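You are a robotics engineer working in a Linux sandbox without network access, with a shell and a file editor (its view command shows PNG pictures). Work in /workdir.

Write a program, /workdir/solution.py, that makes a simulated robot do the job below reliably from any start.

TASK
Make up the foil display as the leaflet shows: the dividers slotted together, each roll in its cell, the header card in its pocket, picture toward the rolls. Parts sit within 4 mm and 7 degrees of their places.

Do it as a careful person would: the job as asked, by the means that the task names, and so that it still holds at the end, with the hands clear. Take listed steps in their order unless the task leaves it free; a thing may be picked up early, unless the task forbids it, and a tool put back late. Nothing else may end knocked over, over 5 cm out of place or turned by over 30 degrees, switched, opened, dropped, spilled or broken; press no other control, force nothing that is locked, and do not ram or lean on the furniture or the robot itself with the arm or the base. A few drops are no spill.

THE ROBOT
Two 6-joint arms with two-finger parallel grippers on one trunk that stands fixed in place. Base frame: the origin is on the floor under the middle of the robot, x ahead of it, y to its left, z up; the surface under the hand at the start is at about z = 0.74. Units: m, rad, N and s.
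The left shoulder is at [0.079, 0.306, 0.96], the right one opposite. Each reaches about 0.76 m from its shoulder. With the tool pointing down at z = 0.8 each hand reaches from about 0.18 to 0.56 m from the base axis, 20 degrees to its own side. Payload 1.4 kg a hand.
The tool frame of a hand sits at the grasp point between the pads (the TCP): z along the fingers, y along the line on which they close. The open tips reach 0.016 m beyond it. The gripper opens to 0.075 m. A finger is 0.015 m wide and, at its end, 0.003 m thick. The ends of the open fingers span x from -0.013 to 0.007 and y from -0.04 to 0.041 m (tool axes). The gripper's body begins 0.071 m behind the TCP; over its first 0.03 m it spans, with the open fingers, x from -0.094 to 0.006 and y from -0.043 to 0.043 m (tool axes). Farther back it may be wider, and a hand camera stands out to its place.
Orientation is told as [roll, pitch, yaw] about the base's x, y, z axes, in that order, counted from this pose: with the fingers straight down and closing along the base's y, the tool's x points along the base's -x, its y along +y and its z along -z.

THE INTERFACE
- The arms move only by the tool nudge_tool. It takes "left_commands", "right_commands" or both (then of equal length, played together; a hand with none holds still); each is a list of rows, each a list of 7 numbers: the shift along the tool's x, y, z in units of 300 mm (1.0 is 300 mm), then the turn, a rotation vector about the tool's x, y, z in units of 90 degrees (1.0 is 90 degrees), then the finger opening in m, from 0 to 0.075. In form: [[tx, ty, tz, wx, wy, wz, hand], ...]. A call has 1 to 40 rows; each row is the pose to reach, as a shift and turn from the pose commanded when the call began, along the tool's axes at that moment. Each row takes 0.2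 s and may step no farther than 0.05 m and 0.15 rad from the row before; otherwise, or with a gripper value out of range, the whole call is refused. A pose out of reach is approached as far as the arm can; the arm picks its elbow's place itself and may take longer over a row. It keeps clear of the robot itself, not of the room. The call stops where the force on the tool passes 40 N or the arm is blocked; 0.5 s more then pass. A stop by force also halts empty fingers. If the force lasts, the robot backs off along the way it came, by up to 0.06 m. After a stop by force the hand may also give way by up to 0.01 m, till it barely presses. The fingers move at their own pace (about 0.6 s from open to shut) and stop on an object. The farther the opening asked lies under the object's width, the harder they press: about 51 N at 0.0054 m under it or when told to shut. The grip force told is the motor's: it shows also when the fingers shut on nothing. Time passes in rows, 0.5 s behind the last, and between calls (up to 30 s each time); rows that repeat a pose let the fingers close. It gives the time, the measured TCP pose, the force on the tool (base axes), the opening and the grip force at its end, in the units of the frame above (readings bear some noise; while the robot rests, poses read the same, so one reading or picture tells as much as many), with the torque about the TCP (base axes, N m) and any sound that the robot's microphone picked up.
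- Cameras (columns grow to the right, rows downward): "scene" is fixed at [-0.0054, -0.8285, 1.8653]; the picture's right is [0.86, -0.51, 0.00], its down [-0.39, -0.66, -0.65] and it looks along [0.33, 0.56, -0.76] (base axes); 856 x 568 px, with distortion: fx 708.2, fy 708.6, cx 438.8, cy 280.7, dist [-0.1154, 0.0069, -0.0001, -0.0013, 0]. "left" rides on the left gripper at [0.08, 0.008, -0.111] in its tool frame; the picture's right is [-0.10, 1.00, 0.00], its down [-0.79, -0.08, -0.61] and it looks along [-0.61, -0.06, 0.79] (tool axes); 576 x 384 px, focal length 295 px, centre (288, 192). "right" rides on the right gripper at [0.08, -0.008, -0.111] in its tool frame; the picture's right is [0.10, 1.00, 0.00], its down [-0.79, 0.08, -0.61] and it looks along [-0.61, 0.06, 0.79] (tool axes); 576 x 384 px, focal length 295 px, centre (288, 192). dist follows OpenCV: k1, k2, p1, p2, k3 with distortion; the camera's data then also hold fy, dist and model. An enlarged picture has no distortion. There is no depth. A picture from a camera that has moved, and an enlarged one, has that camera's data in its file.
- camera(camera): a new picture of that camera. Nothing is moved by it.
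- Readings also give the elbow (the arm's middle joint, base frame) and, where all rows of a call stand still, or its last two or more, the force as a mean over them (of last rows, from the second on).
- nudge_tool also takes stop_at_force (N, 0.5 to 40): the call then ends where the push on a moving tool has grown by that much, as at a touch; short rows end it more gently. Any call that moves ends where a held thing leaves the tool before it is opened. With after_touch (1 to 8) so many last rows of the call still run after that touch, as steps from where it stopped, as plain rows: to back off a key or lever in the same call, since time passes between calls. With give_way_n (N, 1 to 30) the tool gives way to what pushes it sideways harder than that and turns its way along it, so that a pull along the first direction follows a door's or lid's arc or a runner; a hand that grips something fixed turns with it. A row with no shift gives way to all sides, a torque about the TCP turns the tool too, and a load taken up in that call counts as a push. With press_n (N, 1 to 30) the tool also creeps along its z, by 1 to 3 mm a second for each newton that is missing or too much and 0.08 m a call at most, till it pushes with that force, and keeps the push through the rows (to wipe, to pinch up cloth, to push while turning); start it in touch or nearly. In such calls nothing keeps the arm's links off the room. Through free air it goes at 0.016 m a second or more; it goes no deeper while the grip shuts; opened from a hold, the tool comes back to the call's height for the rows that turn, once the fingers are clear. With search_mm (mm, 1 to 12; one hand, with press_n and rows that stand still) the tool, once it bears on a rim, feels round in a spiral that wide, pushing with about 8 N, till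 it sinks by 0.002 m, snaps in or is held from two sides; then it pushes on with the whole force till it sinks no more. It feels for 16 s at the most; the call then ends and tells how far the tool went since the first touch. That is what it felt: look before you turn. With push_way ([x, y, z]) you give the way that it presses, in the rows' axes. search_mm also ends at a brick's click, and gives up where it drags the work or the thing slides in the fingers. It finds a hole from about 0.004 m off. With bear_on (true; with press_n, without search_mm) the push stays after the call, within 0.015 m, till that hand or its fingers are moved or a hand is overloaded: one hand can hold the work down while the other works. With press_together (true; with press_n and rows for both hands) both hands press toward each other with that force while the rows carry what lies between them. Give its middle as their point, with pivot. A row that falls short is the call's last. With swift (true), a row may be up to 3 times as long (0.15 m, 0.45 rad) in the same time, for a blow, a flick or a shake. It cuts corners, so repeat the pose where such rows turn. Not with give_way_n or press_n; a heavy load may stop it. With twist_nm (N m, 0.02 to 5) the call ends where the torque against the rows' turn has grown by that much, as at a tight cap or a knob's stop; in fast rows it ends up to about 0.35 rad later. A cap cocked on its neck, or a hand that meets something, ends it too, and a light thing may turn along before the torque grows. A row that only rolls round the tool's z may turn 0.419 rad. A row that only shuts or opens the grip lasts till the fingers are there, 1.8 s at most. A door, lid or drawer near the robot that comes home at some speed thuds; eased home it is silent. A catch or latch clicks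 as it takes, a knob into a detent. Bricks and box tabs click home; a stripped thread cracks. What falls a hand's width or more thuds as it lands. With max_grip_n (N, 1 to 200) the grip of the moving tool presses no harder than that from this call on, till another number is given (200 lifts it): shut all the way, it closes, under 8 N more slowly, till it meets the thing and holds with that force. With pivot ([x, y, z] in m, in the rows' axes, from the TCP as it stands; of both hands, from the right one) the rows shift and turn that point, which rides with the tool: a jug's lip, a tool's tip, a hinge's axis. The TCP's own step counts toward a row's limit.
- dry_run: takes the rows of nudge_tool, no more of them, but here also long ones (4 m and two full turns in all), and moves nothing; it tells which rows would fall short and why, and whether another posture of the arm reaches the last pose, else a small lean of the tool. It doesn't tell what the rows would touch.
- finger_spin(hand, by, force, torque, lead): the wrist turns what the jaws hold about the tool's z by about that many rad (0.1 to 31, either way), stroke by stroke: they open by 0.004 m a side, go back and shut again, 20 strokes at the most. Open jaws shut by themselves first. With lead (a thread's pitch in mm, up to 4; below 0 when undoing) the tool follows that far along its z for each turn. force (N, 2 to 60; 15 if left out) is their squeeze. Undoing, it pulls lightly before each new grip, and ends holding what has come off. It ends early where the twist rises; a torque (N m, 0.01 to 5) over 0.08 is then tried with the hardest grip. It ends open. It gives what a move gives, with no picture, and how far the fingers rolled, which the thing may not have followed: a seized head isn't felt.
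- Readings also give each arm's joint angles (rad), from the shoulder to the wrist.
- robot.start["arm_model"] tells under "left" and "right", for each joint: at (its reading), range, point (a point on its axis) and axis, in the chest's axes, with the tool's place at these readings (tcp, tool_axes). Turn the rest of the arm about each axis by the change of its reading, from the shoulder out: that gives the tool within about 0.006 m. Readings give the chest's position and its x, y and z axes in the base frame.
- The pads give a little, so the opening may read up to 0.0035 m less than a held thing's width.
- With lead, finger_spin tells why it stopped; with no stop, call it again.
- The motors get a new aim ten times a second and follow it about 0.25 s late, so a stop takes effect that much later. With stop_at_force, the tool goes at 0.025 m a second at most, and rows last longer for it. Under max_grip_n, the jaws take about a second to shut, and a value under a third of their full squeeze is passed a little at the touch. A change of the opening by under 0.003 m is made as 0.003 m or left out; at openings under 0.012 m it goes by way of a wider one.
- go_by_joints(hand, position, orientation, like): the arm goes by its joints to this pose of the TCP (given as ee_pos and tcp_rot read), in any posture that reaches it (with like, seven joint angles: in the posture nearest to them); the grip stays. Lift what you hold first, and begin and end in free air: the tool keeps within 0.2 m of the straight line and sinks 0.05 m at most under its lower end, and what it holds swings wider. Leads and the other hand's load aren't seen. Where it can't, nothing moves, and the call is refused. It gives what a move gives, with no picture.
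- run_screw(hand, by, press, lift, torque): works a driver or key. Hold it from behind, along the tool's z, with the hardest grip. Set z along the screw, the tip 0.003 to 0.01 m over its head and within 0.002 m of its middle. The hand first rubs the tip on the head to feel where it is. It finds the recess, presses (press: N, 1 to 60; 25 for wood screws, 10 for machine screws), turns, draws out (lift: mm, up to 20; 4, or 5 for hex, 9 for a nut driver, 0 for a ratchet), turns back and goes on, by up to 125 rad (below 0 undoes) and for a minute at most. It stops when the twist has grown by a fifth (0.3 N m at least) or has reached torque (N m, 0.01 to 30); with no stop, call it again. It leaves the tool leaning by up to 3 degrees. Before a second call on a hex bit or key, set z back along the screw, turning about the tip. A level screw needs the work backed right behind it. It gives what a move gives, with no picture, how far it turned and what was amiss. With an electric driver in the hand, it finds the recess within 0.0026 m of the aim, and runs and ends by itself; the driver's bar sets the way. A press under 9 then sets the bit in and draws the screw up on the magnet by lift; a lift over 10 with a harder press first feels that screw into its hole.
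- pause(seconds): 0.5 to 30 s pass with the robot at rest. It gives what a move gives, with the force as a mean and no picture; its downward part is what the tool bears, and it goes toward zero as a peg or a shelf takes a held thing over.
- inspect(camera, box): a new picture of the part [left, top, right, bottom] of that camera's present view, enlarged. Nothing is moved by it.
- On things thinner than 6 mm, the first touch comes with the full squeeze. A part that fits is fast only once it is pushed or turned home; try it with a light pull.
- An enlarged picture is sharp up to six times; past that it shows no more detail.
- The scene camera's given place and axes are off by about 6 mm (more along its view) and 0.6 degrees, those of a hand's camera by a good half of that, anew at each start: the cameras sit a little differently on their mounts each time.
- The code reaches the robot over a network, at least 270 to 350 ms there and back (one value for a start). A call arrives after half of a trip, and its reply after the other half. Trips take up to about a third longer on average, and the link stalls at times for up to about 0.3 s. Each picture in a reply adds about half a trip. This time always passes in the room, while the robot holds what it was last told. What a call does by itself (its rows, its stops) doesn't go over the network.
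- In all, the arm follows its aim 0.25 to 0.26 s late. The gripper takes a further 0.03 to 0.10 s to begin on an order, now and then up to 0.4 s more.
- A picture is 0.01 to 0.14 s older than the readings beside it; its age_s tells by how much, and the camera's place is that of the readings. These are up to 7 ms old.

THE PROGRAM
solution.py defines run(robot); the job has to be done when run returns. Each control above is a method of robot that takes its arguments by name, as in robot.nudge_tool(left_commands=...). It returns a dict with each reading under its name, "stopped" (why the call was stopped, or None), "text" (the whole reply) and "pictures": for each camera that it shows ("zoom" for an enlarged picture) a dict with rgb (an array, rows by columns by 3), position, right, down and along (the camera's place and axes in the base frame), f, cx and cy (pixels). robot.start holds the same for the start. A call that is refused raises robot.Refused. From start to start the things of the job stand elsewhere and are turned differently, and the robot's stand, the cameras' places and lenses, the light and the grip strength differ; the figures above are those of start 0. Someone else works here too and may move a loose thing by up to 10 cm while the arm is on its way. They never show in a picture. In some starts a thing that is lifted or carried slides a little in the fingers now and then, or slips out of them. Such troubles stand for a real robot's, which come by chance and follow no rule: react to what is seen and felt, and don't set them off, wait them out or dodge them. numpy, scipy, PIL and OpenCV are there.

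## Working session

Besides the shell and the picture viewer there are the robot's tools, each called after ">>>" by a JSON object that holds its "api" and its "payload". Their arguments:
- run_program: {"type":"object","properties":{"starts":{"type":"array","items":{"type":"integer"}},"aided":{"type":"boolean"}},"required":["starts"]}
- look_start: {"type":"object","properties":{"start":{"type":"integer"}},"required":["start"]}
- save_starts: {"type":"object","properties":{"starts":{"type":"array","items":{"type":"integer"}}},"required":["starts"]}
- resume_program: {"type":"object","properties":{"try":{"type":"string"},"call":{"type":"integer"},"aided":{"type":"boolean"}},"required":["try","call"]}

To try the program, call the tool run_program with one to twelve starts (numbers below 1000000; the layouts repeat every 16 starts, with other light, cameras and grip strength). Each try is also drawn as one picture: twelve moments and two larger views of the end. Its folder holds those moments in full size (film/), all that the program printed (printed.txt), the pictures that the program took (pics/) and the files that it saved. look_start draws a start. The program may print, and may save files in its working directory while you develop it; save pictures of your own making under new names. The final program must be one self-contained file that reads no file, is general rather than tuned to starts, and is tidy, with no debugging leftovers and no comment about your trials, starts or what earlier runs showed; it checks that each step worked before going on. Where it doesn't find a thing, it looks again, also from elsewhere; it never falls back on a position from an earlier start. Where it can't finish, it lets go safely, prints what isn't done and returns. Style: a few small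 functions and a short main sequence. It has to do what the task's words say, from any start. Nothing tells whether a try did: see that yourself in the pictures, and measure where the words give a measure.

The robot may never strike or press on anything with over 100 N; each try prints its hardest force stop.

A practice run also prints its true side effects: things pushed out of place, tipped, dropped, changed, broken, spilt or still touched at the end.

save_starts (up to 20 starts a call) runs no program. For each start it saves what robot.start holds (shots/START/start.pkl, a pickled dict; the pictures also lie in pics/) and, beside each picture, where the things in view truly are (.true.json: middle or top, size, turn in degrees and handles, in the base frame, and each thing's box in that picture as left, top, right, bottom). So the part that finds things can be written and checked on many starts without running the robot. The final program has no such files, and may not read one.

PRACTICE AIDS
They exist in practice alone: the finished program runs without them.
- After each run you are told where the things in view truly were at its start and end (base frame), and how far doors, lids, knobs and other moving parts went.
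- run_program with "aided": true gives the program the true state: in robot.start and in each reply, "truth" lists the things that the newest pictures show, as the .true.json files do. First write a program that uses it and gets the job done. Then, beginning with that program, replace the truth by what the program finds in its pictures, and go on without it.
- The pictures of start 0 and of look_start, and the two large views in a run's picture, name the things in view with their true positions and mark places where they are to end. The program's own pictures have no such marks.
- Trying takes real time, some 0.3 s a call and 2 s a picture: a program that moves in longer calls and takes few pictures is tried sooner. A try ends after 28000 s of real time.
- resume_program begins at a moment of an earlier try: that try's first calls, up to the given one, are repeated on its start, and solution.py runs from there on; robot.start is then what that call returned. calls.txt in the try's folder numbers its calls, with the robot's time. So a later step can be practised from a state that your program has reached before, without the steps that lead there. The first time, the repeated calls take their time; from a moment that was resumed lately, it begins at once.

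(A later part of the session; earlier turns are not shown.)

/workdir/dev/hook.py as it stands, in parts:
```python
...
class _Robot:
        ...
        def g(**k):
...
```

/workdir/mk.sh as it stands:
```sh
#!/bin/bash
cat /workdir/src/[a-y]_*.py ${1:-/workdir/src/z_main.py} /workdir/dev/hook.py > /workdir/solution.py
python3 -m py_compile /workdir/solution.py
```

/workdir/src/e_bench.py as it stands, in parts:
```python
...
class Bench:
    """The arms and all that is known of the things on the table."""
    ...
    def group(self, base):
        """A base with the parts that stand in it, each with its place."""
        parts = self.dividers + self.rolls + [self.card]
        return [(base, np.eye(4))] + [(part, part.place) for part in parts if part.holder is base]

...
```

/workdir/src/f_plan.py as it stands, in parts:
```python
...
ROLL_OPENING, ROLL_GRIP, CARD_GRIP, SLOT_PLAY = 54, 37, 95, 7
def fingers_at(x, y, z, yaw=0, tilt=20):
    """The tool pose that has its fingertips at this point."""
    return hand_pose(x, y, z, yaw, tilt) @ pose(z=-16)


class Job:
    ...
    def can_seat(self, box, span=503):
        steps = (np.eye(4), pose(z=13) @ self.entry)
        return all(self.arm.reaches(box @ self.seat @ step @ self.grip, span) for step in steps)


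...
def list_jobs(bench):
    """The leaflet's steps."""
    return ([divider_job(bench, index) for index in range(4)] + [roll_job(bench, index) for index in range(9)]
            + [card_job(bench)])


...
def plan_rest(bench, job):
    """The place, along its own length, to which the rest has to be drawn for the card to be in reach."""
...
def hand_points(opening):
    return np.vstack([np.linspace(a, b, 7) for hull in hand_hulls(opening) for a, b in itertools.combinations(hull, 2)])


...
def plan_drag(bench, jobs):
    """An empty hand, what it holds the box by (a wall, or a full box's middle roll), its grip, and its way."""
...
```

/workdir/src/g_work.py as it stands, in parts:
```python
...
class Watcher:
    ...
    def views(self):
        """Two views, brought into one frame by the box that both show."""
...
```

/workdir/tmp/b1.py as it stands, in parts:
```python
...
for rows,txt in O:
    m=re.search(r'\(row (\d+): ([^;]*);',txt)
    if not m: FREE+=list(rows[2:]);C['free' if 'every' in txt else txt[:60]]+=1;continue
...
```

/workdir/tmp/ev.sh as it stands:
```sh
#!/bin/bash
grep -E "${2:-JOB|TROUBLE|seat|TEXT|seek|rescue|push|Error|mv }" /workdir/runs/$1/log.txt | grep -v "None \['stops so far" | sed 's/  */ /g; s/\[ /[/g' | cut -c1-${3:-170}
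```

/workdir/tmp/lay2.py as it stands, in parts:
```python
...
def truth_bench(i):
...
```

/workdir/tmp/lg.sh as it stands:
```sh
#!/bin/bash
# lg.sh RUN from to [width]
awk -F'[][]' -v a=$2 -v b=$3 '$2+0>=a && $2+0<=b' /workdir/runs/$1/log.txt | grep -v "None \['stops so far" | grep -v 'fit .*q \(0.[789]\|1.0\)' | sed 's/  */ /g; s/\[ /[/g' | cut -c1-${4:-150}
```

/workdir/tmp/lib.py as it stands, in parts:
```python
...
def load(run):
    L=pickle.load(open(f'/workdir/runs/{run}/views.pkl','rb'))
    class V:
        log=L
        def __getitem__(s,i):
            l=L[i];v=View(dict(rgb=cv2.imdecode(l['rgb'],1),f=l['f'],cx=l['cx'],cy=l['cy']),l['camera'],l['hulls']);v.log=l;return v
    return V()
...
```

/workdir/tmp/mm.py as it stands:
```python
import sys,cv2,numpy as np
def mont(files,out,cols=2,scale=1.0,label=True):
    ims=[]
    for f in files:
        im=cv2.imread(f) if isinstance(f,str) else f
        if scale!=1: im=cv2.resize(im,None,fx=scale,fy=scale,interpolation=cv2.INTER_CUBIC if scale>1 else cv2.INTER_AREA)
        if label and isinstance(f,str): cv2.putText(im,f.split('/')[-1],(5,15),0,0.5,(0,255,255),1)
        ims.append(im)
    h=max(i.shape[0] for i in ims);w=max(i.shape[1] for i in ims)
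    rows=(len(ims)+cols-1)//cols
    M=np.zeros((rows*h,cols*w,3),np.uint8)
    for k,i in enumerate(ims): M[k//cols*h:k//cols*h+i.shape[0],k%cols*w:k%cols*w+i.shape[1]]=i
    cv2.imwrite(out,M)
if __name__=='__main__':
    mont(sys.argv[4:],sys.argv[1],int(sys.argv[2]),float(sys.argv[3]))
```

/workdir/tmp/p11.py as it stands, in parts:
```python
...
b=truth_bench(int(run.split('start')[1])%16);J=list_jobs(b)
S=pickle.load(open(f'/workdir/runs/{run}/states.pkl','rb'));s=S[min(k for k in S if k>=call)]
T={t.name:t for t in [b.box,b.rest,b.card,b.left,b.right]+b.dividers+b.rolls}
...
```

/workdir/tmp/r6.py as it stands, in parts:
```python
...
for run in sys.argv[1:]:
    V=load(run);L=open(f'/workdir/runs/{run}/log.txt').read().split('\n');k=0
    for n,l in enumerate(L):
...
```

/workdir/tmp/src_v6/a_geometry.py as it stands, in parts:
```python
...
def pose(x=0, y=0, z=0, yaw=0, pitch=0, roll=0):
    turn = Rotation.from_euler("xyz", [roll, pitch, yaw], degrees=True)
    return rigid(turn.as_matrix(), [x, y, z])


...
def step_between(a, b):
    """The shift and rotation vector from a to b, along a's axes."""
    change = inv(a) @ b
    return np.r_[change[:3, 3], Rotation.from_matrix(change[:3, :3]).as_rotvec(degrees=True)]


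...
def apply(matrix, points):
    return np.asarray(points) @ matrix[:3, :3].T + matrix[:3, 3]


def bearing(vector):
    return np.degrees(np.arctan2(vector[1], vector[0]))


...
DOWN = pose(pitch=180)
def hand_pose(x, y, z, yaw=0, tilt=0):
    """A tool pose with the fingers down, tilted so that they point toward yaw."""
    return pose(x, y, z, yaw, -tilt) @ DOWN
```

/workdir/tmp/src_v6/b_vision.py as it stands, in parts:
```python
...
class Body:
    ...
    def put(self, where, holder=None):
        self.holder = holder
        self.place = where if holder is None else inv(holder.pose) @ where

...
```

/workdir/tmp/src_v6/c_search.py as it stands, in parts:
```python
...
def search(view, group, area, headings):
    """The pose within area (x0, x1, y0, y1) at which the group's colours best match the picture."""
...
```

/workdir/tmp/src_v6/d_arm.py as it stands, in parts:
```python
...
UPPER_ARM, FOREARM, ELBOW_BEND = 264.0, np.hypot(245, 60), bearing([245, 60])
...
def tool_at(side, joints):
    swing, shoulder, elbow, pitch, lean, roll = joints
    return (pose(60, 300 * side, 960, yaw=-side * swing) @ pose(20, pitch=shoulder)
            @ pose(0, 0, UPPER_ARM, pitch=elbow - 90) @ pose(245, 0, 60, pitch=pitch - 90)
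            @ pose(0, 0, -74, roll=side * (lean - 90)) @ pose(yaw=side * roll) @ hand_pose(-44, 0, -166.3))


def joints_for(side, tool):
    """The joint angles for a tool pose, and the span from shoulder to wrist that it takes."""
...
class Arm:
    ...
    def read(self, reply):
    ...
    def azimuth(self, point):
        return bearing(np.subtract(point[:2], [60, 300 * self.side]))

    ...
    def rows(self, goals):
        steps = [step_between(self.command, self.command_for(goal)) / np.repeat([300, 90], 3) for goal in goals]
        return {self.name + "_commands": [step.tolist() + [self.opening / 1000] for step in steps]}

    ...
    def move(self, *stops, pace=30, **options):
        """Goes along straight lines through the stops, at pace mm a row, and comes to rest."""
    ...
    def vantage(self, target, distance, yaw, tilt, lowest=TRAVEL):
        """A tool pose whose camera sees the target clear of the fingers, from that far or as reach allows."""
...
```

```bash
cd /workdir && tmp/lg.sh 045_start62 562 700 260; echo; tmp/lg.sh 045_start59 447 462 260
```

```text
[562] seat blue roll 0.84 [0.4 -0.7 0.2 0.5 -0.1 0. ]
[562] JOB green roll
[568] grasped green roll w 35.6 [-5.6 0.1 -1.4 -0.1 -0.9 -0.1]
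[572] TEXT None ['the right forearm leant on something, up to 6 N']
[573] TEXT None ['the right forearm leant on something, up to 4 N']
[575] drift [0.5 -0.6 -5.9 1.5 0.4 0.4]
[575] fit box [248] q 0.40 moved [15.3 -3.5 2.7 -0.4 -0.2 0.3] 4.9s
[575] TROUBLE the box is not where it was
[576] TEXT None ['right hand out of reach, approached as far as the arm can: row 2 (row 2: the arm would meet the other arm; short by 0.009 m and 0.0 rad)', 'the right forearm leant on something, up to 15 N']
[576] mv r 22 to [270. -320. 990.] miss [31. 411.4 -103.8] dj [60.6 40.9 -18.3 -42.3 7.4 10.9] span 322 F [1.7 -3.1 -5.7] w 35.6 j [-4.1 -12.5 113.8 68.7 88.7 -3.5]
[577] TEXT None ['the right forearm leant on something, up to 14 N']
[578] mv r 20 to [270. -320. 990.] miss [-0.9 10.2 -14.8] dj [-0.9 -3. 6.1 -6.1 -4.5 0.6] span 322 F [-1.5 0.6 -1.7] w 35.6 j [-4.1 -12.5 113.8 68.7 88.7 -3.5]
[583] search box 249 0.72 [372. 114.] 0
[588] mv r 20 to [318. 104.4 878. ] miss [4.6 15.2 23.2] dj [0.6 -1.5 -1. -2. 0.2 1.3] span 378 F [-1.4 -1.4 -0.5] w 35.6 j [55.7 30.3 96.9 18.1 95.6 6.9]
[589] mv r 4 to [318. 104.4 878. ] miss [4.6 15.3 23.1] dj [0.6 -1.5 -1. -2. 0.2 1.3] span 378 F [0. -1.2 0. ] w 35.6 j [55.7 30.3 96.9 18.1 95.6 6.9]
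[590] mv r 4 to [318. 104.4 878. ] miss [4.6 15.3 23.1] dj [0.6 -1.5 -1. -2. 0.2 1.3] span 378 F [-0.8 -1.3 -0.2] w 35.6 j [55.7 30.3 96.9 18.1 95.6 6.9]
[591] mv r 4 to [318. 104.4 878. ] miss [4.7 15.4 23.1] dj [0.6 -1.4 -1. -2. 0.2 1.3] span 378 F [-1. -0.9 -0.2] w 35.6 j [55.7 30.3 96.9 18.1 95.6 6.9]
[592] mv r 4 to [318. 104.4 878. ] miss [4.7 15.5 23. ] dj [0.6 -1.4 -1. -2. 0.2 1.3] span 378 F [-1.1 -1.2 0. ] w 35.6 j [55.7 30.3 96.9 18.1 95.6 6.9]
[592] TROUBLE the right hand is held up
[593] mv r 22 to [270. -320. 990.] miss [2.1 11.1 -14.3] dj [-0.7 -2.3 5.5 -6.2 -4.3 1.2] span 322 F [-1. -0.2 -2.4] w 35.6 j [-4.1 -12.5 113.8 68.7 88.7 -3.5]
[598] search box 250 0.70 [372. 114.] 3
[598] fit box [250] q 0.48 moved [3.3 -4. -3.3 0.3 0.3 -0.6] 7.4s
[603] mv r 20 to [318.7 105.1 878. ] miss [6.2 15.1 24.4] dj [0.4 -1.4 -1.4 -1.6 0. 1.1] span 378 F [0. -1.2 0.3] w 35.6 j [55.5 30.4 96.7 18. 95.2 6.8]
[604] mv r 4 to [318.7 105.1 878. ] miss [6.2 15.1 24.3] dj [0.4 -1.4 -1.4 -1.6 0. 1.1] span 378 F [0.3 -1.8 1.2] w 35.6 j [55.5 30.4 96.7 18. 95.2 6.8]
[605] mv r 4 to [318.7 105.1 878. ] miss [6.2 15.2 24.2] dj [0.4 -1.4 -1.4 -1.6 0. 1.1] span 378 F [-0.7 -0.8 -0.8] w 35.6 j [55.5 30.4 96.7 18. 95.2 6.8]
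[606] mv r 4 to [318.7 105.1 878. ] miss [6.2 15.2 24.2] dj [0.4 -1.4 -1.4 -1.6 0. 1.1] span 378 F [-0.3 -0.6 -0.1] w 35.6 j [55.5 30.4 96.7 18. 95.2 6.8]
[607] mv r 4 to [318.7 105.1 878. ] miss [6.2 15.2 24.1] dj [0.4 -1.4 -1.4 -1.6 0. 1.1] span 378 F [0. -0.9 -0.4] w 35.6 j [55.5 30.4 96.7 18. 95.2 6.8]
[607] TROUBLE the right hand is held up
[608] mv r 22 to [270. -320. 990.] miss [0.4 9. -12.1] dj [-1.1 -2.7 5.2 -5.5 -4.4 0.4] span 322 F [-0.7 -0.8 -1.3] w 35.6 j [-4.1 -12.5 113.8 68.7 88.7 -3.5]
[613] search box 251 0.70 [372. 118.] 0
[618] mv r 20 to [319.1 105.9 877.9] miss [5.4 15.9 25.7] dj [0.6 -1.6 -1.3 -1.7 0.2 1.2] span 379 F [0.2 0.2 0.2] w 35.6 j [55.6 30.6 96.5 18.1 95.2 6.7]
[619] mv r 4 to [319.1 105.9 877.9] miss [5.3 15.7 25.4] dj [0.6 -1.6 -1.2 -1.8 0.2 1.3] span 379 F [-0.4 0.2 1.1] w 35.6 j [55.6 30.6 96.5 18.1 95.2 6.7]
[620] mv r 4 to [319.1 105.9 877.9] miss [5.3 15.7 25.2] dj [0.6 -1.6 -1.2 -1.9 0.2 1.2] span 379 F [-0.1 0.2 0.1] w 35.6 j [55.6 30.6 96.5 18.1 95.2 6.7]
[621] mv r 4 to [319.1 105.9 877.9] miss [5.1 15.5 25.1] dj [0.6 -1.6 -1.1 -1.9 0.2 1.2] span 379 F [-0.2 -0.1 0.3] w 35.6 j [55.6 30.6 96.5 18.1 95.2 6.7]
[622] mv r 4 to [319.1 105.9 877.9] miss [5.2 15.3 25. ] dj [0.6 -1.7 -1. -2. 0.4 1.3] span 379 F [-0.2 0. 0. ] w 35.6 j [55.6 30.6 96.5 18.1 95.2 6.7]
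[622] TROUBLE the right hand is held up
[623] mv r 22 to [270. -320. 990.] miss [-0.6 12.6 -14.8] dj [-0.4 -2.9 6. -6. -4.3 1.4] span 322 F [-1.5 0. -2.1] w 35.6 j [-4.1 -12.5 113.8 68.7 88.7 -3.5]
[628] search box 252 0.70 [372. 114.] 0
[633] mv r 20 to [319.1 104.8 877.8] miss [5.8 16.1 23.2] dj [0.5 -1.3 -1.1 -2.3 0. 1.2] span 378 F [-2. -0.4 0.1] w 35.6 j [55.5 30.5 96.7 18. 95.2 6.7]
[634] mv r 4 to [319.1 104.8 877.8] miss [5.8 16.1 23. ] dj [0.5 -1.3 -1.1 -2.3 0. 1.2] span 378 F [-1.8 -0.1 0.6] w 35.6 j [55.5 30.5 96.7 18. 95.2 6.7]
[635] mv r 4 to [319.1 104.8 877.8] miss [5.7 16. 23. ] dj [0.5 -1.3 -1. -2.4 0. 1.2] span 378 F [0.4 -0.8 0.4] w 35.6 j [55.5 30.5 96.7 18. 95.2 6.7]
[636] mv r 4 to [319.1 104.8 877.8] miss [5.8 16. 22.8] dj [0.6 -1.3 -1. -2.4 0.2 1.2] span 378 F [-0.3 -0.4 0.4] w 35.6 j [55.5 30.5 96.7 18. 95.2 6.7]
[637] mv r 4 to [319.1 104.8 877.8] miss [5.8 16. 22.7] dj [0.6 -1.3 -1. -2.4 0.2 1.2] span 378 F [0.1 -0.8 -1.3] w 35.6 j [55.5 30.5 96.7 18. 95.2 6.7]
[637] TROUBLE the right hand is held up
[638] mv r 22 to [270. -320. 990.] miss [1. 10.2 -12.6] dj [-0.8 -2.7 5.4 -5.7 -4.4 0.6] span 322 F [-2.8 0.7 -2.8] w 35.6 j [-4.1 -12.5 113.8 68.7 88.7 -3.5]
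[643] search box 253 0.72 [372. 114.] 0
[648] mv r 20 to [318.1 104.2 878.3] miss [5.9 15.5 23.3] dj [0.5 -1.4 -1. -2.3 0. 1.1] span 377 F [-0.9 -0.9 0.2] w 35.6 j [55.6 30.2 97.1 17.9 95.5 6.9]
[649] mv r 4 to [318.1 104.2 878.3] miss [5.9 15.6 23. ] dj [0.5 -1.3 -1.1 -2.1 0. 1.1] span 377 F [-1.2 -1.4 -0.1] w 35.6 j [55.6 30.2 97.1 17.9 95.5 6.9]
[650] mv r 4 to [318.1 104.2 878.3] miss [5.9 15.6 22.9] dj [0.5 -1.3 -1.1 -2.1 0. 1.1] span 377 F [-1. -0.8 -0.2] w 35.6 j [55.6 30.2 97.1 17.9 95.5 6.9]
[651] mv r 4 to [318.1 104.2 878.3] miss [5.9 15.6 22.8] dj [0.5 -1.3 -1.1 -2.1 0. 1.1] span 377 F [-1. -1.7 0.4] w 35.6 j [55.6 30.2 97.1 17.9 95.5 6.9]
[652] mv r 4 to [318.1 104.2 878.3] miss [5.9 15.5 22.7] dj [0.5 -1.3 -1.1 -2.1 0.2 1.2] span 377 F [-1.1 -1.1 0.7] w 35.6 j [55.6 30.2 97.1 17.9 95.5 6.9]
[652] TROUBLE the right hand is held up
[653] mv r 16 to [340. -40. 831.3] miss [6.5 21.3 14. ] dj [1.2 -0.2 -1.1 -3.1 0. 2.5] span 274 F [0.7 0.6 0.2] w 35.6 j [39.5 19.9 126.8 -1.7 87.9 -2.2]
[654] mv r 4 to [340. -40. 831.3] miss [6.5 21.3 13.8] dj [1.2 -0.2 -1. -3.2 0. 2.5] span 274 F [-0.2 0. -0.1] w 35.6 j [39.5 19.9 126.8 -1.7 87.9 -2.2]
[655] mv r 4 to [340. -40. 831.3] miss [6.4 21.2 13.7] dj [1.2 -0.2 -1. -3.2 0. 2.5] span 274 F [-0.1 -0.7 1.1] w 35.6 j [39.5 19.9 126.8 -1.7 87.9 -2.2]
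[656] mv r 4 to [340. -40. 831.3] miss [6.3 21.1 13.6] dj [1.2 -0.2 -1. -3.2 0. 2.5] span 274 F [-0.6 -0.9 0.6] w 35.6 j [39.5 19.9 126.8 -1.7 87.9 -2.2]
[657] mv r 4 to [340. -40. 831.3] miss [6.3 21.1 13.4] dj [1.2 -0.1 -1.1 -3.1 0. 2.5] span 274 F [-0.5 -0.5 0.7] w 35.6 j [39.5 19.9 126.8 -1.7 87.9 -2.2]
[658] mv r 18 to [270. -320. 990.] miss [-0.7 12.9 -13.8] dj [-0.4 -3.2 6.1 -6.1 -4.5 1.2] span 322 F [-1.6 0. -0.3] w 35.6 j [-4.1 -12.5 113.8 68.7 88.7 -3.5]
[660] search rest 254 0.88 [460. 260.] -29
[660] fit rest [254] q 0.13 moved [-19. -2.7 1.6 -0. -0.5 -0.4] 2.7s
[660] push rest [37.6 -1.9 0. 0. 0. -0.1]
[666] mv l 12 to [388.5 301.2 764.9] miss [-10.8 6.2 0.6] dj [-0.2 -0.2 0.1 2.3 1.3 -1. ] span 291 F [-4.6 1.3 2.4] w 7.3 j [-0.1 25.4 125.3 17.7 103.3 64. ]
[669] search rest 255 0.85 [488. 248.] -32
[669] fit rest [255] q 0.21 moved [-9.6 -4.8 2.3 -0.1 -0.4 1.6] 1.9s
[669] push rest [10.2 -1.4 0. 0. 0. 0.5]
[671] search box 256 0.69 [372. 114.] 3
[671] fit box [256] q 0.47 moved [3.3 -3.2 -2.3 0.5 -0.2 -0.6] 2.0s
[671] push box [196.6 -115.2 0. 0. 0. -30.8]
[680] search box 257 0.69 [360. 18.] -29
[680] fit box [257] q 0.49 moved [-3.3 -4.3 -22.6 0.7 -0.7 1.2] 2.0s
[680] push box [191.6 95.3 0. 0. 0. 0.3]
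[683] TEXT None ['heard: thud, thud']
[683] mv r 20 to [309.1 -68.9 835.3] miss [8.1 21.7 12.3] dj [1.8 0.6 -0.3 -6. 0. 3.6] span 224 F [0.4 -0.7 1.4] w 50.4 j [33.5 12.4 139.4 -8.5 70.8 -20. ]
[684] mv r 4 to [309.1 -68.9 835.3] miss [8. 21.7 12.3] dj [1.8 0.6 -0.3 -6. 0. 3.6] span 224 F [-0.1 -0.4 1.9] w 50.4 j [33.5 12.4 139.4 -8.5 70.8 -20. ]
[685] mv r 4 to [309.1 -68.9 835.3] miss [7.9 21.7 12.2] dj [1.8 0.6 -0.3 -6. 0. 3.6] span 224 F [0.1 -0.4 1.4] w 50.4 j [33.5 12.4 139.4 -8.5 70.8 -20. ]
[686] mv r 4 to [309.1 -68.9 835.3] miss [7.9 21.6 12.1] dj [1.8 0.6 -0.3 -6. 0. 3.6] span 224 F [-0.2 -1.2 2.1] w 50.4 j [33.5 12.4 139.4 -8.5 70.8 -20. ]
[687] mv r 4 to [309.1 -68.9 835.3] miss [7.8 21.6 12. ] dj [1.8 0.6 -0.2 -6.1 0. 3.6] span 224 F [-0.3 -0.3 1.2] w 50.4 j [33.5 12.4 139.4 -8.5 70.8 -20. ]
[688] mv r 20 to [270. -320. 990.] miss [1.1 13.5 -14. ] dj [-0.6 -2.9 5.9 -6.3 -5.2 0.4] span 322 F [-0.4 -0.4 -1.5] w 50.4 j [-4.1 -12.5 113.8 68.7 88.7 -3.5]
[689] mv r 4 to [270. -320. 990.] miss [1.1 13.5 -13.9] dj [-0.6 -2.9 5.9 -6.3 -5.2 0.4] span 322 F [-0.2 -0.5 -0.7] w 50.4 j [-4.1 -12.5 113.8 68.7 88.7 -3.5]
[690] mv r 4 to [270. -320. 990.] miss [1.2 13.5 -13.8] dj [-0.6 -2.9 5.8 -6.3 -5.2 0.4] span 322 F [-1.3 0. -0.5] w 50.4 j [-4.1 -12.5 113.8 68.7 88.7 -3.5]
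[691] mv r 4 to [270. -320. 990.] miss [1.3 13.5 -13.7] dj [-0.6 -2.9 5.9 -6.4 -5.2 0.4] span 322 F [-0.1 0.9 -0.9] w 50.4 j [-4.1 -12.5 113.8 68.7 88.7 -3.5]
[692] mv r 4 to [270. -320. 990.] miss [1.3 13.5 -13.6] dj [-0.6 -2.9 5.9 -6.3 -5.2 0.4] span 322 F [0. -0.3 0.4] w 50.4 j [-4.1 -12.5 113.8 68.7 88.7 -3.5]

[447] seat purple roll 0.87 [0.5 -0.3 0.1 -0. -0.4 0. ]
[447] JOB blue roll
[453] grasped blue roll w 35.5 [1. 0.4 0.4 0.1 0.1 0.2]
[459] TEXT stopped in row 9 (right hand): the held thing left the tool; the commanded pose is now the measured one ['heard: thud', 'stopped in row 9 (right hand): the held thing left the tool; the commanded pose is now the measured one']
[459] TROUBLE something slipped from the right hand
[460] TEXT None ['heard: thud']
```

```bash
cd /workdir/tmp && cat > s1.py <<'E'
from lib import *
import re
for f in sorted(glob.glob('/workdir/runs/*/log.txt')):
    run=f.split('/')[3];job=''
    if run<'037':continue
    L=None
    for l in open(f):
        m=re.search(r'JOB (\w+)',l)
        if m: job=m.group(1)
        if 'grasped' in l: g=int(l[1:l.index(']')])
        if 'left the tool' in l and 'TEXT' in l:
            c=int(l[1:l.index(']')]);row=re.search(r'row (\d+)',l).group(1)
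            if L is None: L=pickle.load(open(f'/workdir/runs/{run}/views.pkl','rb'));S=pickle.load(open(f'/workdir/runs/{run}/states.pkl','rb'))
            s=S[min(k for k in S if k>=c)];hand=s['arms']['right'][4][:3,3]
            def tr(ls):
                for v in ls:
                    for t in v['truth']:
                        if t['name'].startswith(job+' foil'): return np.round(np.array(t['centre'])*1e3),t['tilt']
            print(run,job,'calls since grasp',c-g,'row',row,'hand',hand.round(),'from',tr([v for v in L if v['call']<c][::-1]),'to',tr([v for v in L if v['call']>c]),'thud' in l,flush=True)
E
python3 s1.py; cd ..; tail -8 runs/045_start50/log.txt | cut -c1-150; tmp/ev.sh 045_start48 'JOB pink|TROUBLE|mv r' | grep -A6 'JOB pink'
```

```text
037_start21 blue calls since grasp 4 row 9 hand [373.  14. 895.] from (array([ 329., -123.,  772.]), 0) to (array([333.,  10., 758.]), 90) False
037_start24 black calls since grasp 4 row 6 hand [402. -96. 893.] from (array([ 426., -164.,  772.]), 0) to (array([ 360., -143.,  758.]), 90) False
037_start25 purple calls since grasp 4 row 4 hand [ 551. -147.  886.] from (array([ 578., -163.,  772.]), 0) to (array([561., -77., 758.]), 90) False
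038_start21 blue calls since grasp 4 row 6 hand [352. -51. 895.] from (array([ 329., -123.,  772.]), 0) to (array([ 388., -226.,  758.]), 90) True
038_start21 green calls since grasp 4 row 9 hand [ 530. -217.  891.] from (array([ 594., -363.,  772.]), 0) to (array([ 499., -177.,  758.]), 90) True
038_start28 pink calls since grasp 25 row 14 hand [ 340. -154.  976.] from (array([465., 109., 840.]), 7) to (array([-450., -626.,   18.]), 90) True
039_start32 orange calls since grasp 4 row 6 hand [ 590. -168.  883.] from (array([ 628., -210.,  772.]), 0) to (array([ 651., -232.,  758.]), 90) False
040_start33 orange calls since grasp 5 row 5 hand [ 563. -176.  886.] from (array([ 584., -217.,  772.]), 0) to (array([535., -86., 758.]), 90) False
040_start33 red calls since grasp 5 row 4 hand [ 317. -197.  889.] from (array([ 309., -217.,  772.]), 0) to (array([ 393., -191.,  758.]), 90) False
040_start33 red calls since grasp 2 row 7 hand [ 382. -196.  898.] from (array([ 393., -191.,  758.]), 90) to (array([ 395., -191.,  772.]), 0) True
043_start33 purple calls since grasp 4 row 14 hand [451. -24. 887.] from (array([ 518., -239.,  772.]), 0) to (array([506., -84., 758.]), 90) False
044_start30 purple calls since grasp 4 row 5 hand [ 581. -233.  883.] from (array([ 609., -244.,  772.]), 0) to (array([ 670., -213.,  758.]), 90) False
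044_start39 black calls since grasp 4 row 5 hand [465. -79. 887.] from (array([ 485., -102.,  772.]), 0) to (array([545., -51., 758.]), 90) False
045_start49 blue calls since grasp 4 row 6 hand [ 422. -187.  890.] from (array([ 433., -252.,  772.]), 0) to (array([ 464., -296.,  758.]), 90) False
045_start50 green calls since grasp 4 row 4 hand [ 585. -314.  880.] from (array([ 594., -331.,  772.]), 0) to (array([ 653., -333.,  758.]), 90) False
045_start56 green calls since grasp 4 row 7 hand [ 485. -224.  888.] from (array([ 539., -323.,  772.]), 0) to (array([ 559., -287.,  758.]), 90) False
045_start56 green calls since grasp 1 row 8 hand [ 555. -283.  806.] from (array([ 559., -287.,  758.]), 90) to (array([ 563., -264.,  758.]), 90) False
045_start59 blue calls since grasp 6 row 9 hand [346.  33. 896.] from (array([ 290., -122.,  772.]), 0) to (array([-82., 347.,  18.]), 90) True
[612] search box 247 0.71 [480. -22.] -35
[612] fit box [247] q 0.61 moved [ 0.3  1.   1.6  0.6 -1.3  1.5] 5.2s
[612] fit box [247] q 0.41 moved [ 5.4  4.3  1.6 -1.4 -0.8  1.7] 4.2s
[612] push box [ 8.1  7.3  0.   0.   0.  -2.8]
[614] fit box [248] q 0.62 moved [ 0.7 -1.6  1.7  0.3 -1.1 -0.3] 4.1s
[616] fit box [249] q 0.56 moved [-2.1 -2.4  0.9 -0.2 -0.4 -0.8] 5.9s
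[616] fit header card [248, 249] q 0.94 moved [-0.4 -0.1 -3.6 -1.5 -0.5  0. ] 0.3s
[616] seat header card 0.94 [-0.4 -0.1 -3.6 -1.5 -0.5  0. ]
[348] JOB pink roll
[353] TROUBLE the fingers do not get round the pink roll
```

View /workdir/runs/045_start62/film.png

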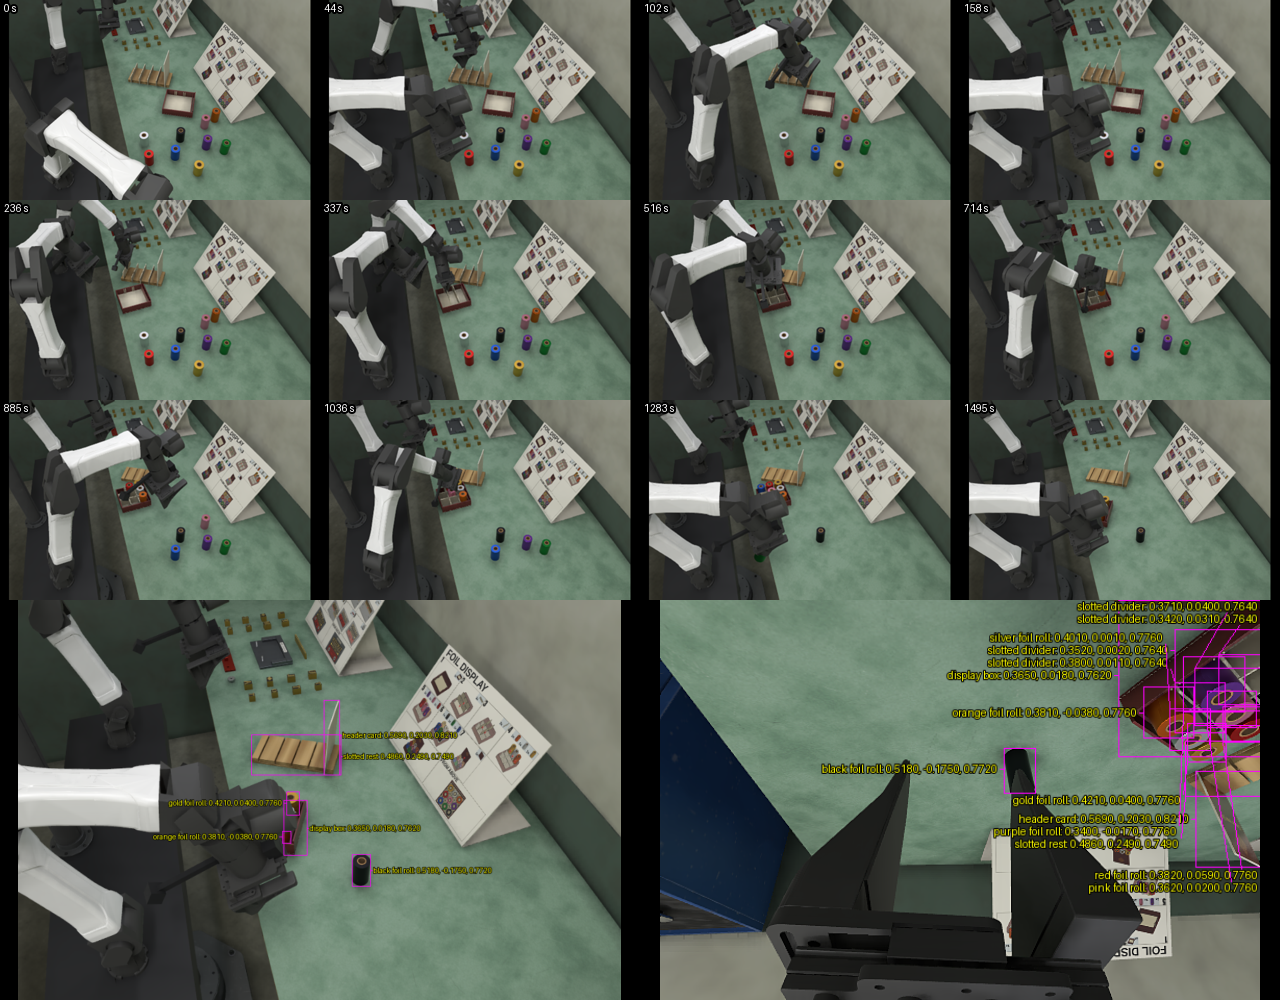

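```bash
cd /workdir && cat > dev/x20.py <<'E'


def run(robot):
    b = Bench(robot); a = b.right
    def home(tag):
        a.move(hand_pose(330, -250, 1000, 0, 15)); a.move(hand_pose(330, -250, 950, 0, 15), pace=5)
        print(tag, 'miss', step_between(a.aim, a.pose))
    def raw(goals):
        r = robot.nudge_tool(**a.rows(goals)); a.read(r)
        print([l for l in r['text'].split('\n') if 'reach' in l or 'stop' in l or 'command' in l], r['stopped'])
    home('start')
    # far out of reach
    s = a.aim; goals = [pose(40 * k) @ s for k in range(1, 9)]
    print(robot.dry_run(**a.rows(goals))['text'])
    raw(goals); print('reading', a.reading[:3, 3], 'rows', [g[0, 3].round() for g in goals])
    a.command = a.reading; home('after reach, command=reading')
    for k in range(2):
        r = robot.go_by_joints(hand='right', position=(a.reading[:3, 3] / 1000).tolist(), orientation=Rotation.from_matrix((a.reading @ inv(DOWN))[:3, :3]).as_euler('xyz').tolist())
        before = a.reading; a.read(r); print([l for l in r['text'].split('\n') if not l.startswith(('left', 'right_', 'chest'))], 'moved', step_between(before, a.reading))
        a.command = before; home('after go_by_joints')
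        s = a.aim; goals = [pose(-40 * k, 25 * k) @ s for k in range(1, 9)]
        print(robot.dry_run(**a.rows(goals))['text'])
        raw(goals); print('reading', a.reading[:3, 3], 'rows', [g[:2, 3].round() for g in goals])
        a.command = a.reading
        if k == 1: home('after body, command=reading')
E
./mk.sh dev/x20.py; cd tmp; cat > c1.py <<'E'
from lib import *
def links(side,j):
    sh=pose(60,300*side,960,yaw=-side*j[0])@pose(20,pitch=j[1]);el=sh@pose(0,0,UPPER_ARM,pitch=j[2]-90);wr=el@pose(245,0,60,pitch=j[3]-90);w2=wr@pose(0,0,-74)
    return sh[:3,3],el[:3,3],apply(el,[60,0,60]),wr[:3,3],w2[:3,3]
def cloud(side,cmd,off,op):
    j=joints_for(side,cmd)[0]+off;P=links(side,j)
    return np.vstack([np.linspace(a,b,12) for a,b in zip(P,P[1:])]),apply(tool_at(side,j),hand_points(op))[::5]
from scipy.spatial.distance import cdist
for run in sys.argv[1:]:
    S=pickle.load(open(f'/workdir/runs/{run}/states.pkl','rb'));o={}
    job=None
    for l in open(f'/workdir/runs/{run}/log.txt'):
        if '] lead' in l:
            c=int(l[1:l.index(']')]);name=l.split()[2]+(l.split()[3] if 'divider' in l else '')
        elif 'TROUBLE the box' in l: c=int(l[1:l.index(']')]);name='X'
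        else: continue
        if c not in S: continue
        A=S[c]['arms'];(la,lh),(ra,rh)=[cloud(s,A[n][4],A[n][0],A[n][3]) for s,n in((1,'left'),(-1,'right'))]
        d=[cdist(lh,ra).min(),cdist(la,ra).min(),cdist(la,rh).min(),cdist(lh,rh).min()]
        o[name]=np.minimum(o.get(name,1e3),d)
    print(run,' '.join('%s:%d/%d/%d/%d'%(k[:4]+k[7:],*v) for k,v in o.items() if min(v-[0,40,0,-30])<95))
E
python3 c1.py 045_start62 044_start30 044_start57 045_start59 045_start54 045_start56 044_start39 045_start50
```

```text
045_start62 X:77/220/146/32 divi1:166/201/91/49 divi2:134/186/62/28 divi3:179/222/91/56 gold:70/206/196/57 red:96/214/185/47 pink:81/224/173/50 blue:113/232/171/39
044_start30 divi1:164/198/87/46 divi2:129/183/57/25 divi3:176/219/87/53 gold:86/213/210/75 red:91/207/180/44 pink:84/226/169/54 blue:75/194/166/27 head:65/157/52/3
044_start57 divi2:178/213/89/63 blue:71/177/161/32 gree:90/230/168/49 head:151/191/93/38
045_start59 gold:91/216/174/59 red:67/187/150/27
045_start54 divi1:201/197/87/75 divi2:161/186/65/38 blue:111/228/178/41 gree:86/197/177/49
045_start56 divi1:211/202/87/82 divi2:171/185/61/43 blue:78/190/167/40 head:158/239/127/46
044_start39 divi1:209/189/79/85 divi2:173/216/88/57 blue:77/196/179/58 head:172/209/108/58
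045_start50 divi1:199/191/77/75 divi2:159/175/51/35 blue:84/192/177/52 head:155/217/108/44
```

>>> {"api": "run_program", "payload": {"starts": [62], "aided": true}}

```text
start 62: the program ran to its end; ended at 43 s after 18 calls; force stops 0; side effects: none; picture: runs/046_start62/film.png
truly, at the start (base frame, m): display box middle [0.578, 0.012, 0.762], turned -117.0 degrees; slotted divider middle [0.418, 0.285, 0.766], turned -119.0 degrees; slotted divider middle [0.458, 0.263, 0.766], turned -119.0 degrees; slotted divider middle [0.497, 0.241, 0.766], turned -119.0 degrees; slotted divider middle [0.536, 0.22, 0.766], turned -119.0 degrees; header card middle [0.574, 0.199, 0.821], turned -119.0 degrees; gold foil roll middle [0.532, -0.343, 0.772], turned -117.0 degrees; silver foil roll middle [0.367, -0.155, 0.772], turned -114.0 degrees; orange foil roll middle [0.705, -0.119, 0.772], turned -86.0 degrees; red foil roll middle [0.365, -0.244, 0.772], turned -95.0 degrees; pink foil roll middle [0.645, -0.141, 0.772], turned -74.0 degrees; purple foil roll middle [0.609, -0.244, 0.772], turned -91.0 degrees; blue foil roll middle [0.47, -0.252, 0.772], turned -62.0 degrees; green foil roll middle [0.672, -0.286, 0.772], turned -96.0 degrees; black foil roll middle [0.518, -0.175, 0.772], turned -105.0 degrees; small letter t block middle [0.42, 0.54, 0.752], turned -98.0 degrees
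truly, at the end (base frame, m): display box middle [0.578, 0.012, 0.762], turned -117.0 degrees; slotted divider middle [0.418, 0.285, 0.766], turned -119.0 degrees; slotted divider middle [0.458, 0.263, 0.766], turned -119.0 degrees; slotted divider middle [0.497, 0.241, 0.766], turned -119.0 degrees; slotted divider middle [0.536, 0.22, 0.766], turned -119.0 degrees; header card middle [0.574, 0.199, 0.821], turned -119.0 degrees; gold foil roll middle [0.532, -0.343, 0.772], turned -117.0 degrees; silver foil roll middle [0.367, -0.155, 0.772], turned -114.0 degrees; orange foil roll middle [0.705, -0.119, 0.772], turned -86.0 degrees; red foil roll middle [0.365, -0.244, 0.772], turned -95.0 degrees; pink foil roll middle [0.645, -0.141, 0.772], turned -74.0 degrees; purple foil roll middle [0.609, -0.244, 0.772], turned -91.0 degrees; blue foil roll middle [0.47, -0.252, 0.772], turned -62.0 degrees; green foil roll middle [0.672, -0.286, 0.772], turned -96.0 degrees; black foil roll middle [0.518, -0.175, 0.772], turned -105.0 degrees; small letter t block middle [0.42, 0.54, 0.752], turned -98.0 degrees
start miss [ 1.3 -0.5 -2.1 -0.2  0.5 -0.2]
every row is in reach
[] None
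reading [ 574.3 -255.3  918.6] rows [np.float64(370.0), np.float64(410.0), np.float64(450.0), np.float64(490.0), np.float64(530.0), np.float64(570.0), np.float64(610.0), np.float64(650.0)]
after reach, command=reading miss [ 2.2 -2.  -0.8 -0.7  0.6 -0.9]
['clock: 17.2'] moved [-0.   0.2  0.   0.   0.   0. ]
after go_by_joints miss [ 0.9  0.5 -1.8 -0.1  0.4 -0.3]
right hand would fall short: row 8 (row 8: the arm would meet the robot's body; short by 0.009 m and 0.0 rad; no clear posture reaches the last pose from here; it does with the tool turned by [0.0, 0.262, 0.0] rad about the base axes)
["right hand out of reach, approached as far as the arm can: row 8 (row 8: the arm would meet the robot's body; short by 0.007 m and 0.0 rad)", 'stops so far: 1', "stopped in row 8 (right hand): the arm was blocked (forearm on the robot's body); the commanded pose is now the measured one"] stopped in row 8 (right hand): the arm was blocked (forearm on the robot's body); the commanded pose is now the measured one
reading [ 45.6 -65.8 953.8] rows [array([ 290., -225.]), array([ 250., -200.]), array([ 210., -175.]), array([ 170., -150.]), array([ 130., -125.]), array([  90., -100.]), array([ 50., -75.]), array([ 10., -50.])]
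['clock: 26.2', 'hardest press of base, trunk or arm so far: 62 N', 'stops so far: 1'] moved [-0.5  0.4  0.2 -0.2 -0.1 -0.5]
after go_by_joints miss [ 0.9 -0.5 -1.4  0.4  0.4  0.5]
right hand would fall short: row 8 (row 8: the arm would meet the robot's body; short by 0.009 m and 0.0 rad; no clear posture reaches the last pose from here; it does with the tool turned by [0.0, 0.262, 0.0] rad about the base axes)
["right hand out of reach, approached as far as the arm can: row 8 (row 8: the arm would meet the robot's body; short by 0.01 m and 0.0 rad)", 'stops so far: 2', "stopped in row 8 (right hand): the arm was blocked (forearm on the robot's body); the commanded pose is now the measured one"] stopped in row 8 (right hand): the arm was blocked (forearm on the robot's body); the commanded pose is now the measured one
reading [ 46.2 -69.5 950. ] rows [array([ 290., -225.]), array([ 250., -200.]), array([ 210., -175.]), array([ 170., -150.]), array([ 130., -125.]), array([  90., -100.]), array([ 50., -75.]), array([ 10., -50.])]
after body, command=reading miss [-3.2  9.3  1.3  0.3  0.6 -1.4]
```

```bash
cd /workdir/tmp && cat w1.py; cat > w2.py <<'E'
from lay2 import *
from scipy.spatial.distance import cdist
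def forearm(arm,tool):
    j=joints_for(arm.side,tool)[0]
    el=pose(60,300*arm.side,960,yaw=-arm.side*j[0])@pose(20,pitch=j[1])@pose(0,0,UPPER_ARM,pitch=j[2]-90)
    return apply(el,np.linspace([60,0,60],[245,0,60],10))
H=hand_points(75)[::3]
def gap(a,ta,b,tb):
    ha,hb,fa,fb=apply(ta,H),apply(tb,hand_points(30)[::3]),forearm(a,ta),forearm(b,tb)
    return cdist(ha,hb).min(),min(cdist(ha,fb).min(),cdist(fa,hb).min())
for i in map(int,sys.argv[1:]):
    b=truth_bench(i);J=list_jobs(b)
    r0=b.rest.pose
    r=plan_rest(b,J[-1]);b.rest.put(r@pose(-5*(norm(r-r0)>5)))
    arm,thing,grip,W=plan_drag(b,J);b.box.put(W[-1]);box=b.box.pose
    print(i,box[:2,3],'%.0f'%bearing(box[:,0]))
    for j in [J[k] for k in(0,1,2,4,7,10,11,13)]:
        w=j.arm.partner
        if j.part.is_round:
            for t in range(20,56,5):
                j.grip=fingers_at(0,0,ROLL_GRIP,tilt=t)
                if j.can_seat(box,495):break
        yaw=bearing((box@j.seat)[:,0])-90*w.side;yaw+=np.clip(w.azimuth(box[:,3])-yaw,-15,15)
        for target,turn in (([45,0,30],65),([10,-15,30],0)) if j.part is b.card else (([0,0,30],0),):
            o=[]
            for d,out in((430,0),(430,15),(430,30),(470,0),(470,15),(470,30),(430,45),(380,30)):
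                try: p=w.vantage(apply(box,target),d,yaw+turn-out*w.side,28)
                except Trouble: o.append('   --   ');continue
                g=np.min([gap(w,p,j.arm,box@j.seat@pose(z=z)@j.grip) for z in(0,j.entry[2,3]+15)],0)
                o.append('%3d/%3d '%tuple(g))
            print('   %-10s'%j.part.name[:10],*o)
E
python3 w2.py 14 9 11 2
```

```text
from lay2 import *
b=truth_bench(14);J=list_jobs(b)
for bx in((388,109,-4),(358,112,13),(367,55,10),(396,70,-9),(420,42,15)):
  box=pose(*bx[:2],TABLE,bx[2]);j=J[10];a=j.arm.partner
  yaw=bearing((box@j.seat)[:,0])-90*a.side;yaw+=np.clip(a.azimuth(box[:,3])-yaw,-15,15)
  print(bx,'yaw',yaw,'az',a.azimuth(box[:,3]),'wrist',apply(box@j.seat@fingers_at(0,0,37,tilt=25),[-44,0,-166]).round())
  for turn in(0,-15,-30,-45):
    o=''
    for d in(430,470,510,550):
        try:
            v=a.vantage(apply(box,[0,0,30]),d,yaw+turn,28);o+=' | %s y%.0f t%.0f'%(v[:3,3].astype(int),bearing(v[:,2]),np.degrees(np.arccos(-v[2,2])))
        except Trouble: o+=' | fail'
    print('  ',turn,o)
14 [358. 112.] 13
   divider 1   96/104   81/131   70/154  129/130  116/158  105/182   64/165   27/112 
   divider 2   55/ 81   45/106   47/129   90/104   81/133   81/159   49/142   12/ 92 
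   divider 3   75/115   74/124  110/174  114/146  129/177  130/176   80/118   58/137 
   gold roll   29/ 56   30/ 90   47/146   80/173   29/ 94   80/173   30/153   15/105 
   red roll     6/ 30    6/ 66   29/127   61/153   12/ 68   61/153   23/140    4/ 84 
   blue roll    2/  6    3/ 43   14/108   47/132    4/ 42   47/132   28/127    4/ 69 
   green roll   5/ 31   15/ 77   54/147   85/172   24/ 76   85/172   57/168   14/108 
   header car   6/ 85    4/ 82   24/133   18/121   59/165   13/124    5/ 84    3/ 43 
   header car 133/ 97  103/121   68/137  158/122  127/149   91/167   34/130   41/100 
9 [367.  55.] 10
   divider 1   96/110   81/135   70/158  129/132  115/162  105/187   63/165   27/117 
   divider 2   55/ 81   45/109   46/130   90/107   81/138   81/161   49/143   12/ 95 
   divider 3   75/115   74/123   88/150  114/145  128/176  130/176   79/117   21/102 
   gold roll   44/ 79   67/129   36/128   62/ 77   72/129   62/152    4/127   12/ 80 
   red roll    17/ 59   35/111   16/119   34/ 54   41/111   51/144   12/128    4/ 73 
   blue roll    4/ 31   13/ 94   21/112    6/ 29   22/ 93   50/136   20/132    5/ 73 
   green roll  19/ 59   52/129   57/151   25/ 59   63/129   88/177   56/172   19/113 
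   header car  16/120   13/118   30/145   50/154  109/226   47/156   16/120    2/ 81 
   header car 130/121  102/144   74/160  158/146  131/173  105/191   50/155   44/124 
11 [440.  69.] 23
   divider 1   96/116   81/144   70/162  129/141  115/173  105/192   63/168   27/125 
   divider 2   55/ 88   45/117   46/132   90/116   81/145   81/164   49/146   12/100 
   divider 3   89/138   73/114   67/110  123/165  158/212  106/141   71/113   21/ 83 
   gold roll   82/113   60/135   44/148   89/113   96/163   82/177   35/160   13/111 
   red roll    51/ 88   34/112   25/126   57/ 91   66/137   57/151   31/140    2/ 83 
   blue roll   22/ 70   10/ 93   23/112   29/ 71   46/116   54/136   15/133    3/ 73 
   green roll  56/104   52/129   59/151   63/105   85/154   91/177   57/172   19/112 
   header car 108/230   63/170   61/173  112/235   91/204  112/235  108/230   32/135 
   header car 133/159  120/182  105/198  164/179  148/212  133/231   92/201   70/161 
2 [402.  30.] 9
   divider 1   96/103   81/132   70/157  129/125  115/159  105/186   63/165   27/118 
   divider 2   55/ 77   45/107   46/129   90/103   81/136   81/160   49/143   12/ 94 
   divider 3   75/114   74/123   76/122  113/145  114/150  173/220   77/116   31/ 98 
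   gold roll   89/114   69/133   39/136   99/120   96/159   70/162   20/140    8/ 90 
   red roll    60/ 92   37/109   16/116   69/ 99   67/133   52/141   10/125    4/ 71 
   blue roll   30/ 72   14/ 91   19/108   34/ 73   47/114   48/133   23/128    4/ 70 
   green roll  60/103   52/125   55/147   65/103   85/150   86/172   56/168   18/108 
   header car  63/173   86/200   62/172  114/234  113/234   89/206   63/173   28/135 
   header car 133/145  119/171  104/190  164/164  148/198  133/222   91/198   70/155 
```

```bash
cd /workdir && tmp/ev.sh 045_start49 'JOB|TROUBLE|STUCK|lead|seat' 150 | sed -n '/JOB divider 3/,/JOB divider 4/p' | sed 's/lead divider 3/L/; s/grip.*F/F/'; for f in runs/04[45]_*/log.txt; do echo -n "$(basename $(dirname $f)): "; awk '/JOB/{j=$3 $4} /STUCK/{printf "%s ", j}' $f; echo; done
```

```text
[127] JOB divider 3
[140] L 60 [-2.8 -3.1 4.9 -0.2 0.1 -0. ] F 0.7
[143] L 60 [-2.3 -1.8 -0.8 -0.4 -0.3 -0.2] F 1.2
[146] L 45 [0.3 -0.6 0.2 0.2 -0.2 0.1] F 0.6
[149] L 22 [2.1 1.2 5.9 0.3 -3. 0.5] F 8.3
[149] STUCK [2.1 1.7 9.1 -2.6]
[153] L 60 [-1. 2.2 3.4 -0.1 0.1 0.3] F 0.8
[156] L 45 [0.3 0.7 0.5 0. 0.1 -0.4] F 1.7
[159] L 45 [0.8 -0.3 -1. 0.3 0.2 -0.3] F 0.5
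[162] L 22 [0.1 -2.7 -0.6 -0.3 -0.6 0.1] F 0.6
[165] L 10 [0.1 -3.6 10.2 -1. -0.1 -0.1] F 12.7
[165] STUCK [0.1 3.7 10.3 -10. ]
[169] L 60 [0.6 0.3 2.6 -0.2 -0.5 0.2] F 0.9
[172] L 45 [0.2 0.4 -0.2 0.1 -0.2 0.2] F 0.5
[175] L 22 [0.1 -3.1 -0.3 -0.4 -0.9 0.1] F 1.2
[178] L 10 [-0.3 -4.3 10.4 -0.9 -0.1 -0.2] F 13.1
[178] STUCK [0.3 4.5 10.5 -10.3]
[179] TROUBLE the divider 3 does not go in
[191] L 60 [1.3 -2.8 -3.7 0.7 -0.7 -0.7] F 1.4
[194] L 60 [1.7 1.5 0.2 0.3 -0.1 0.7] F 1.6
[197] L 45 [0.2 1.8 -1.4 -0. -0. 0.5] F 0.9
[200] L 45 [0.9 -0.9 1. -0.4 0.3 0.7] F 1.5
[203] L 46 [0.1 -1.2 0.5 -0. 0.4 0.5] F 1.8
[206] L 45 [-1.4 0. -0.9 -0.3 0.4 -0. ] F 0.9
[209] L 45 [-0.6 -0.9 -0.1 -0.4 0.2 -0.1] F 0.8
[212] L 45 [0. 0.7 0.2 0.3 -0.3 -0.3] F 1.2
[215] L 22 [0.8 -1.7 -0.6 0.5 -1.4 -0.5] F -0.2
[218] L 10 [-1.2 -0.7 0.1 -0.2 0.1 -0.1] F 0.9
[221] L -1 [-0.8 -0.2 3.1 -0.2 0.3 -0.2] F 5.7
[225] seat divider 3 0.91 [-0.5 0.4 0.4 -0.6 0.1 0.6]
[225] JOB divider 4
044_start30: silverroll 
044_start35: divider4 
044_start37: headercard 
044_start39: 
044_start42: divider3 silverroll orangeroll 
044_start57: 
045_start48: blackroll 
045_start49: divider3 divider3 divider3 
045_start50: 
045_start52: 
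045_start54: blackroll 
045_start55: divider4 goldroll orangeroll blackroll 
045_start56: goldroll silverroll 
045_start59: divider4 pinkroll 
045_start60: silverroll headercard 
045_start61: 
045_start62: silverroll 
045_start63: blackroll 
```

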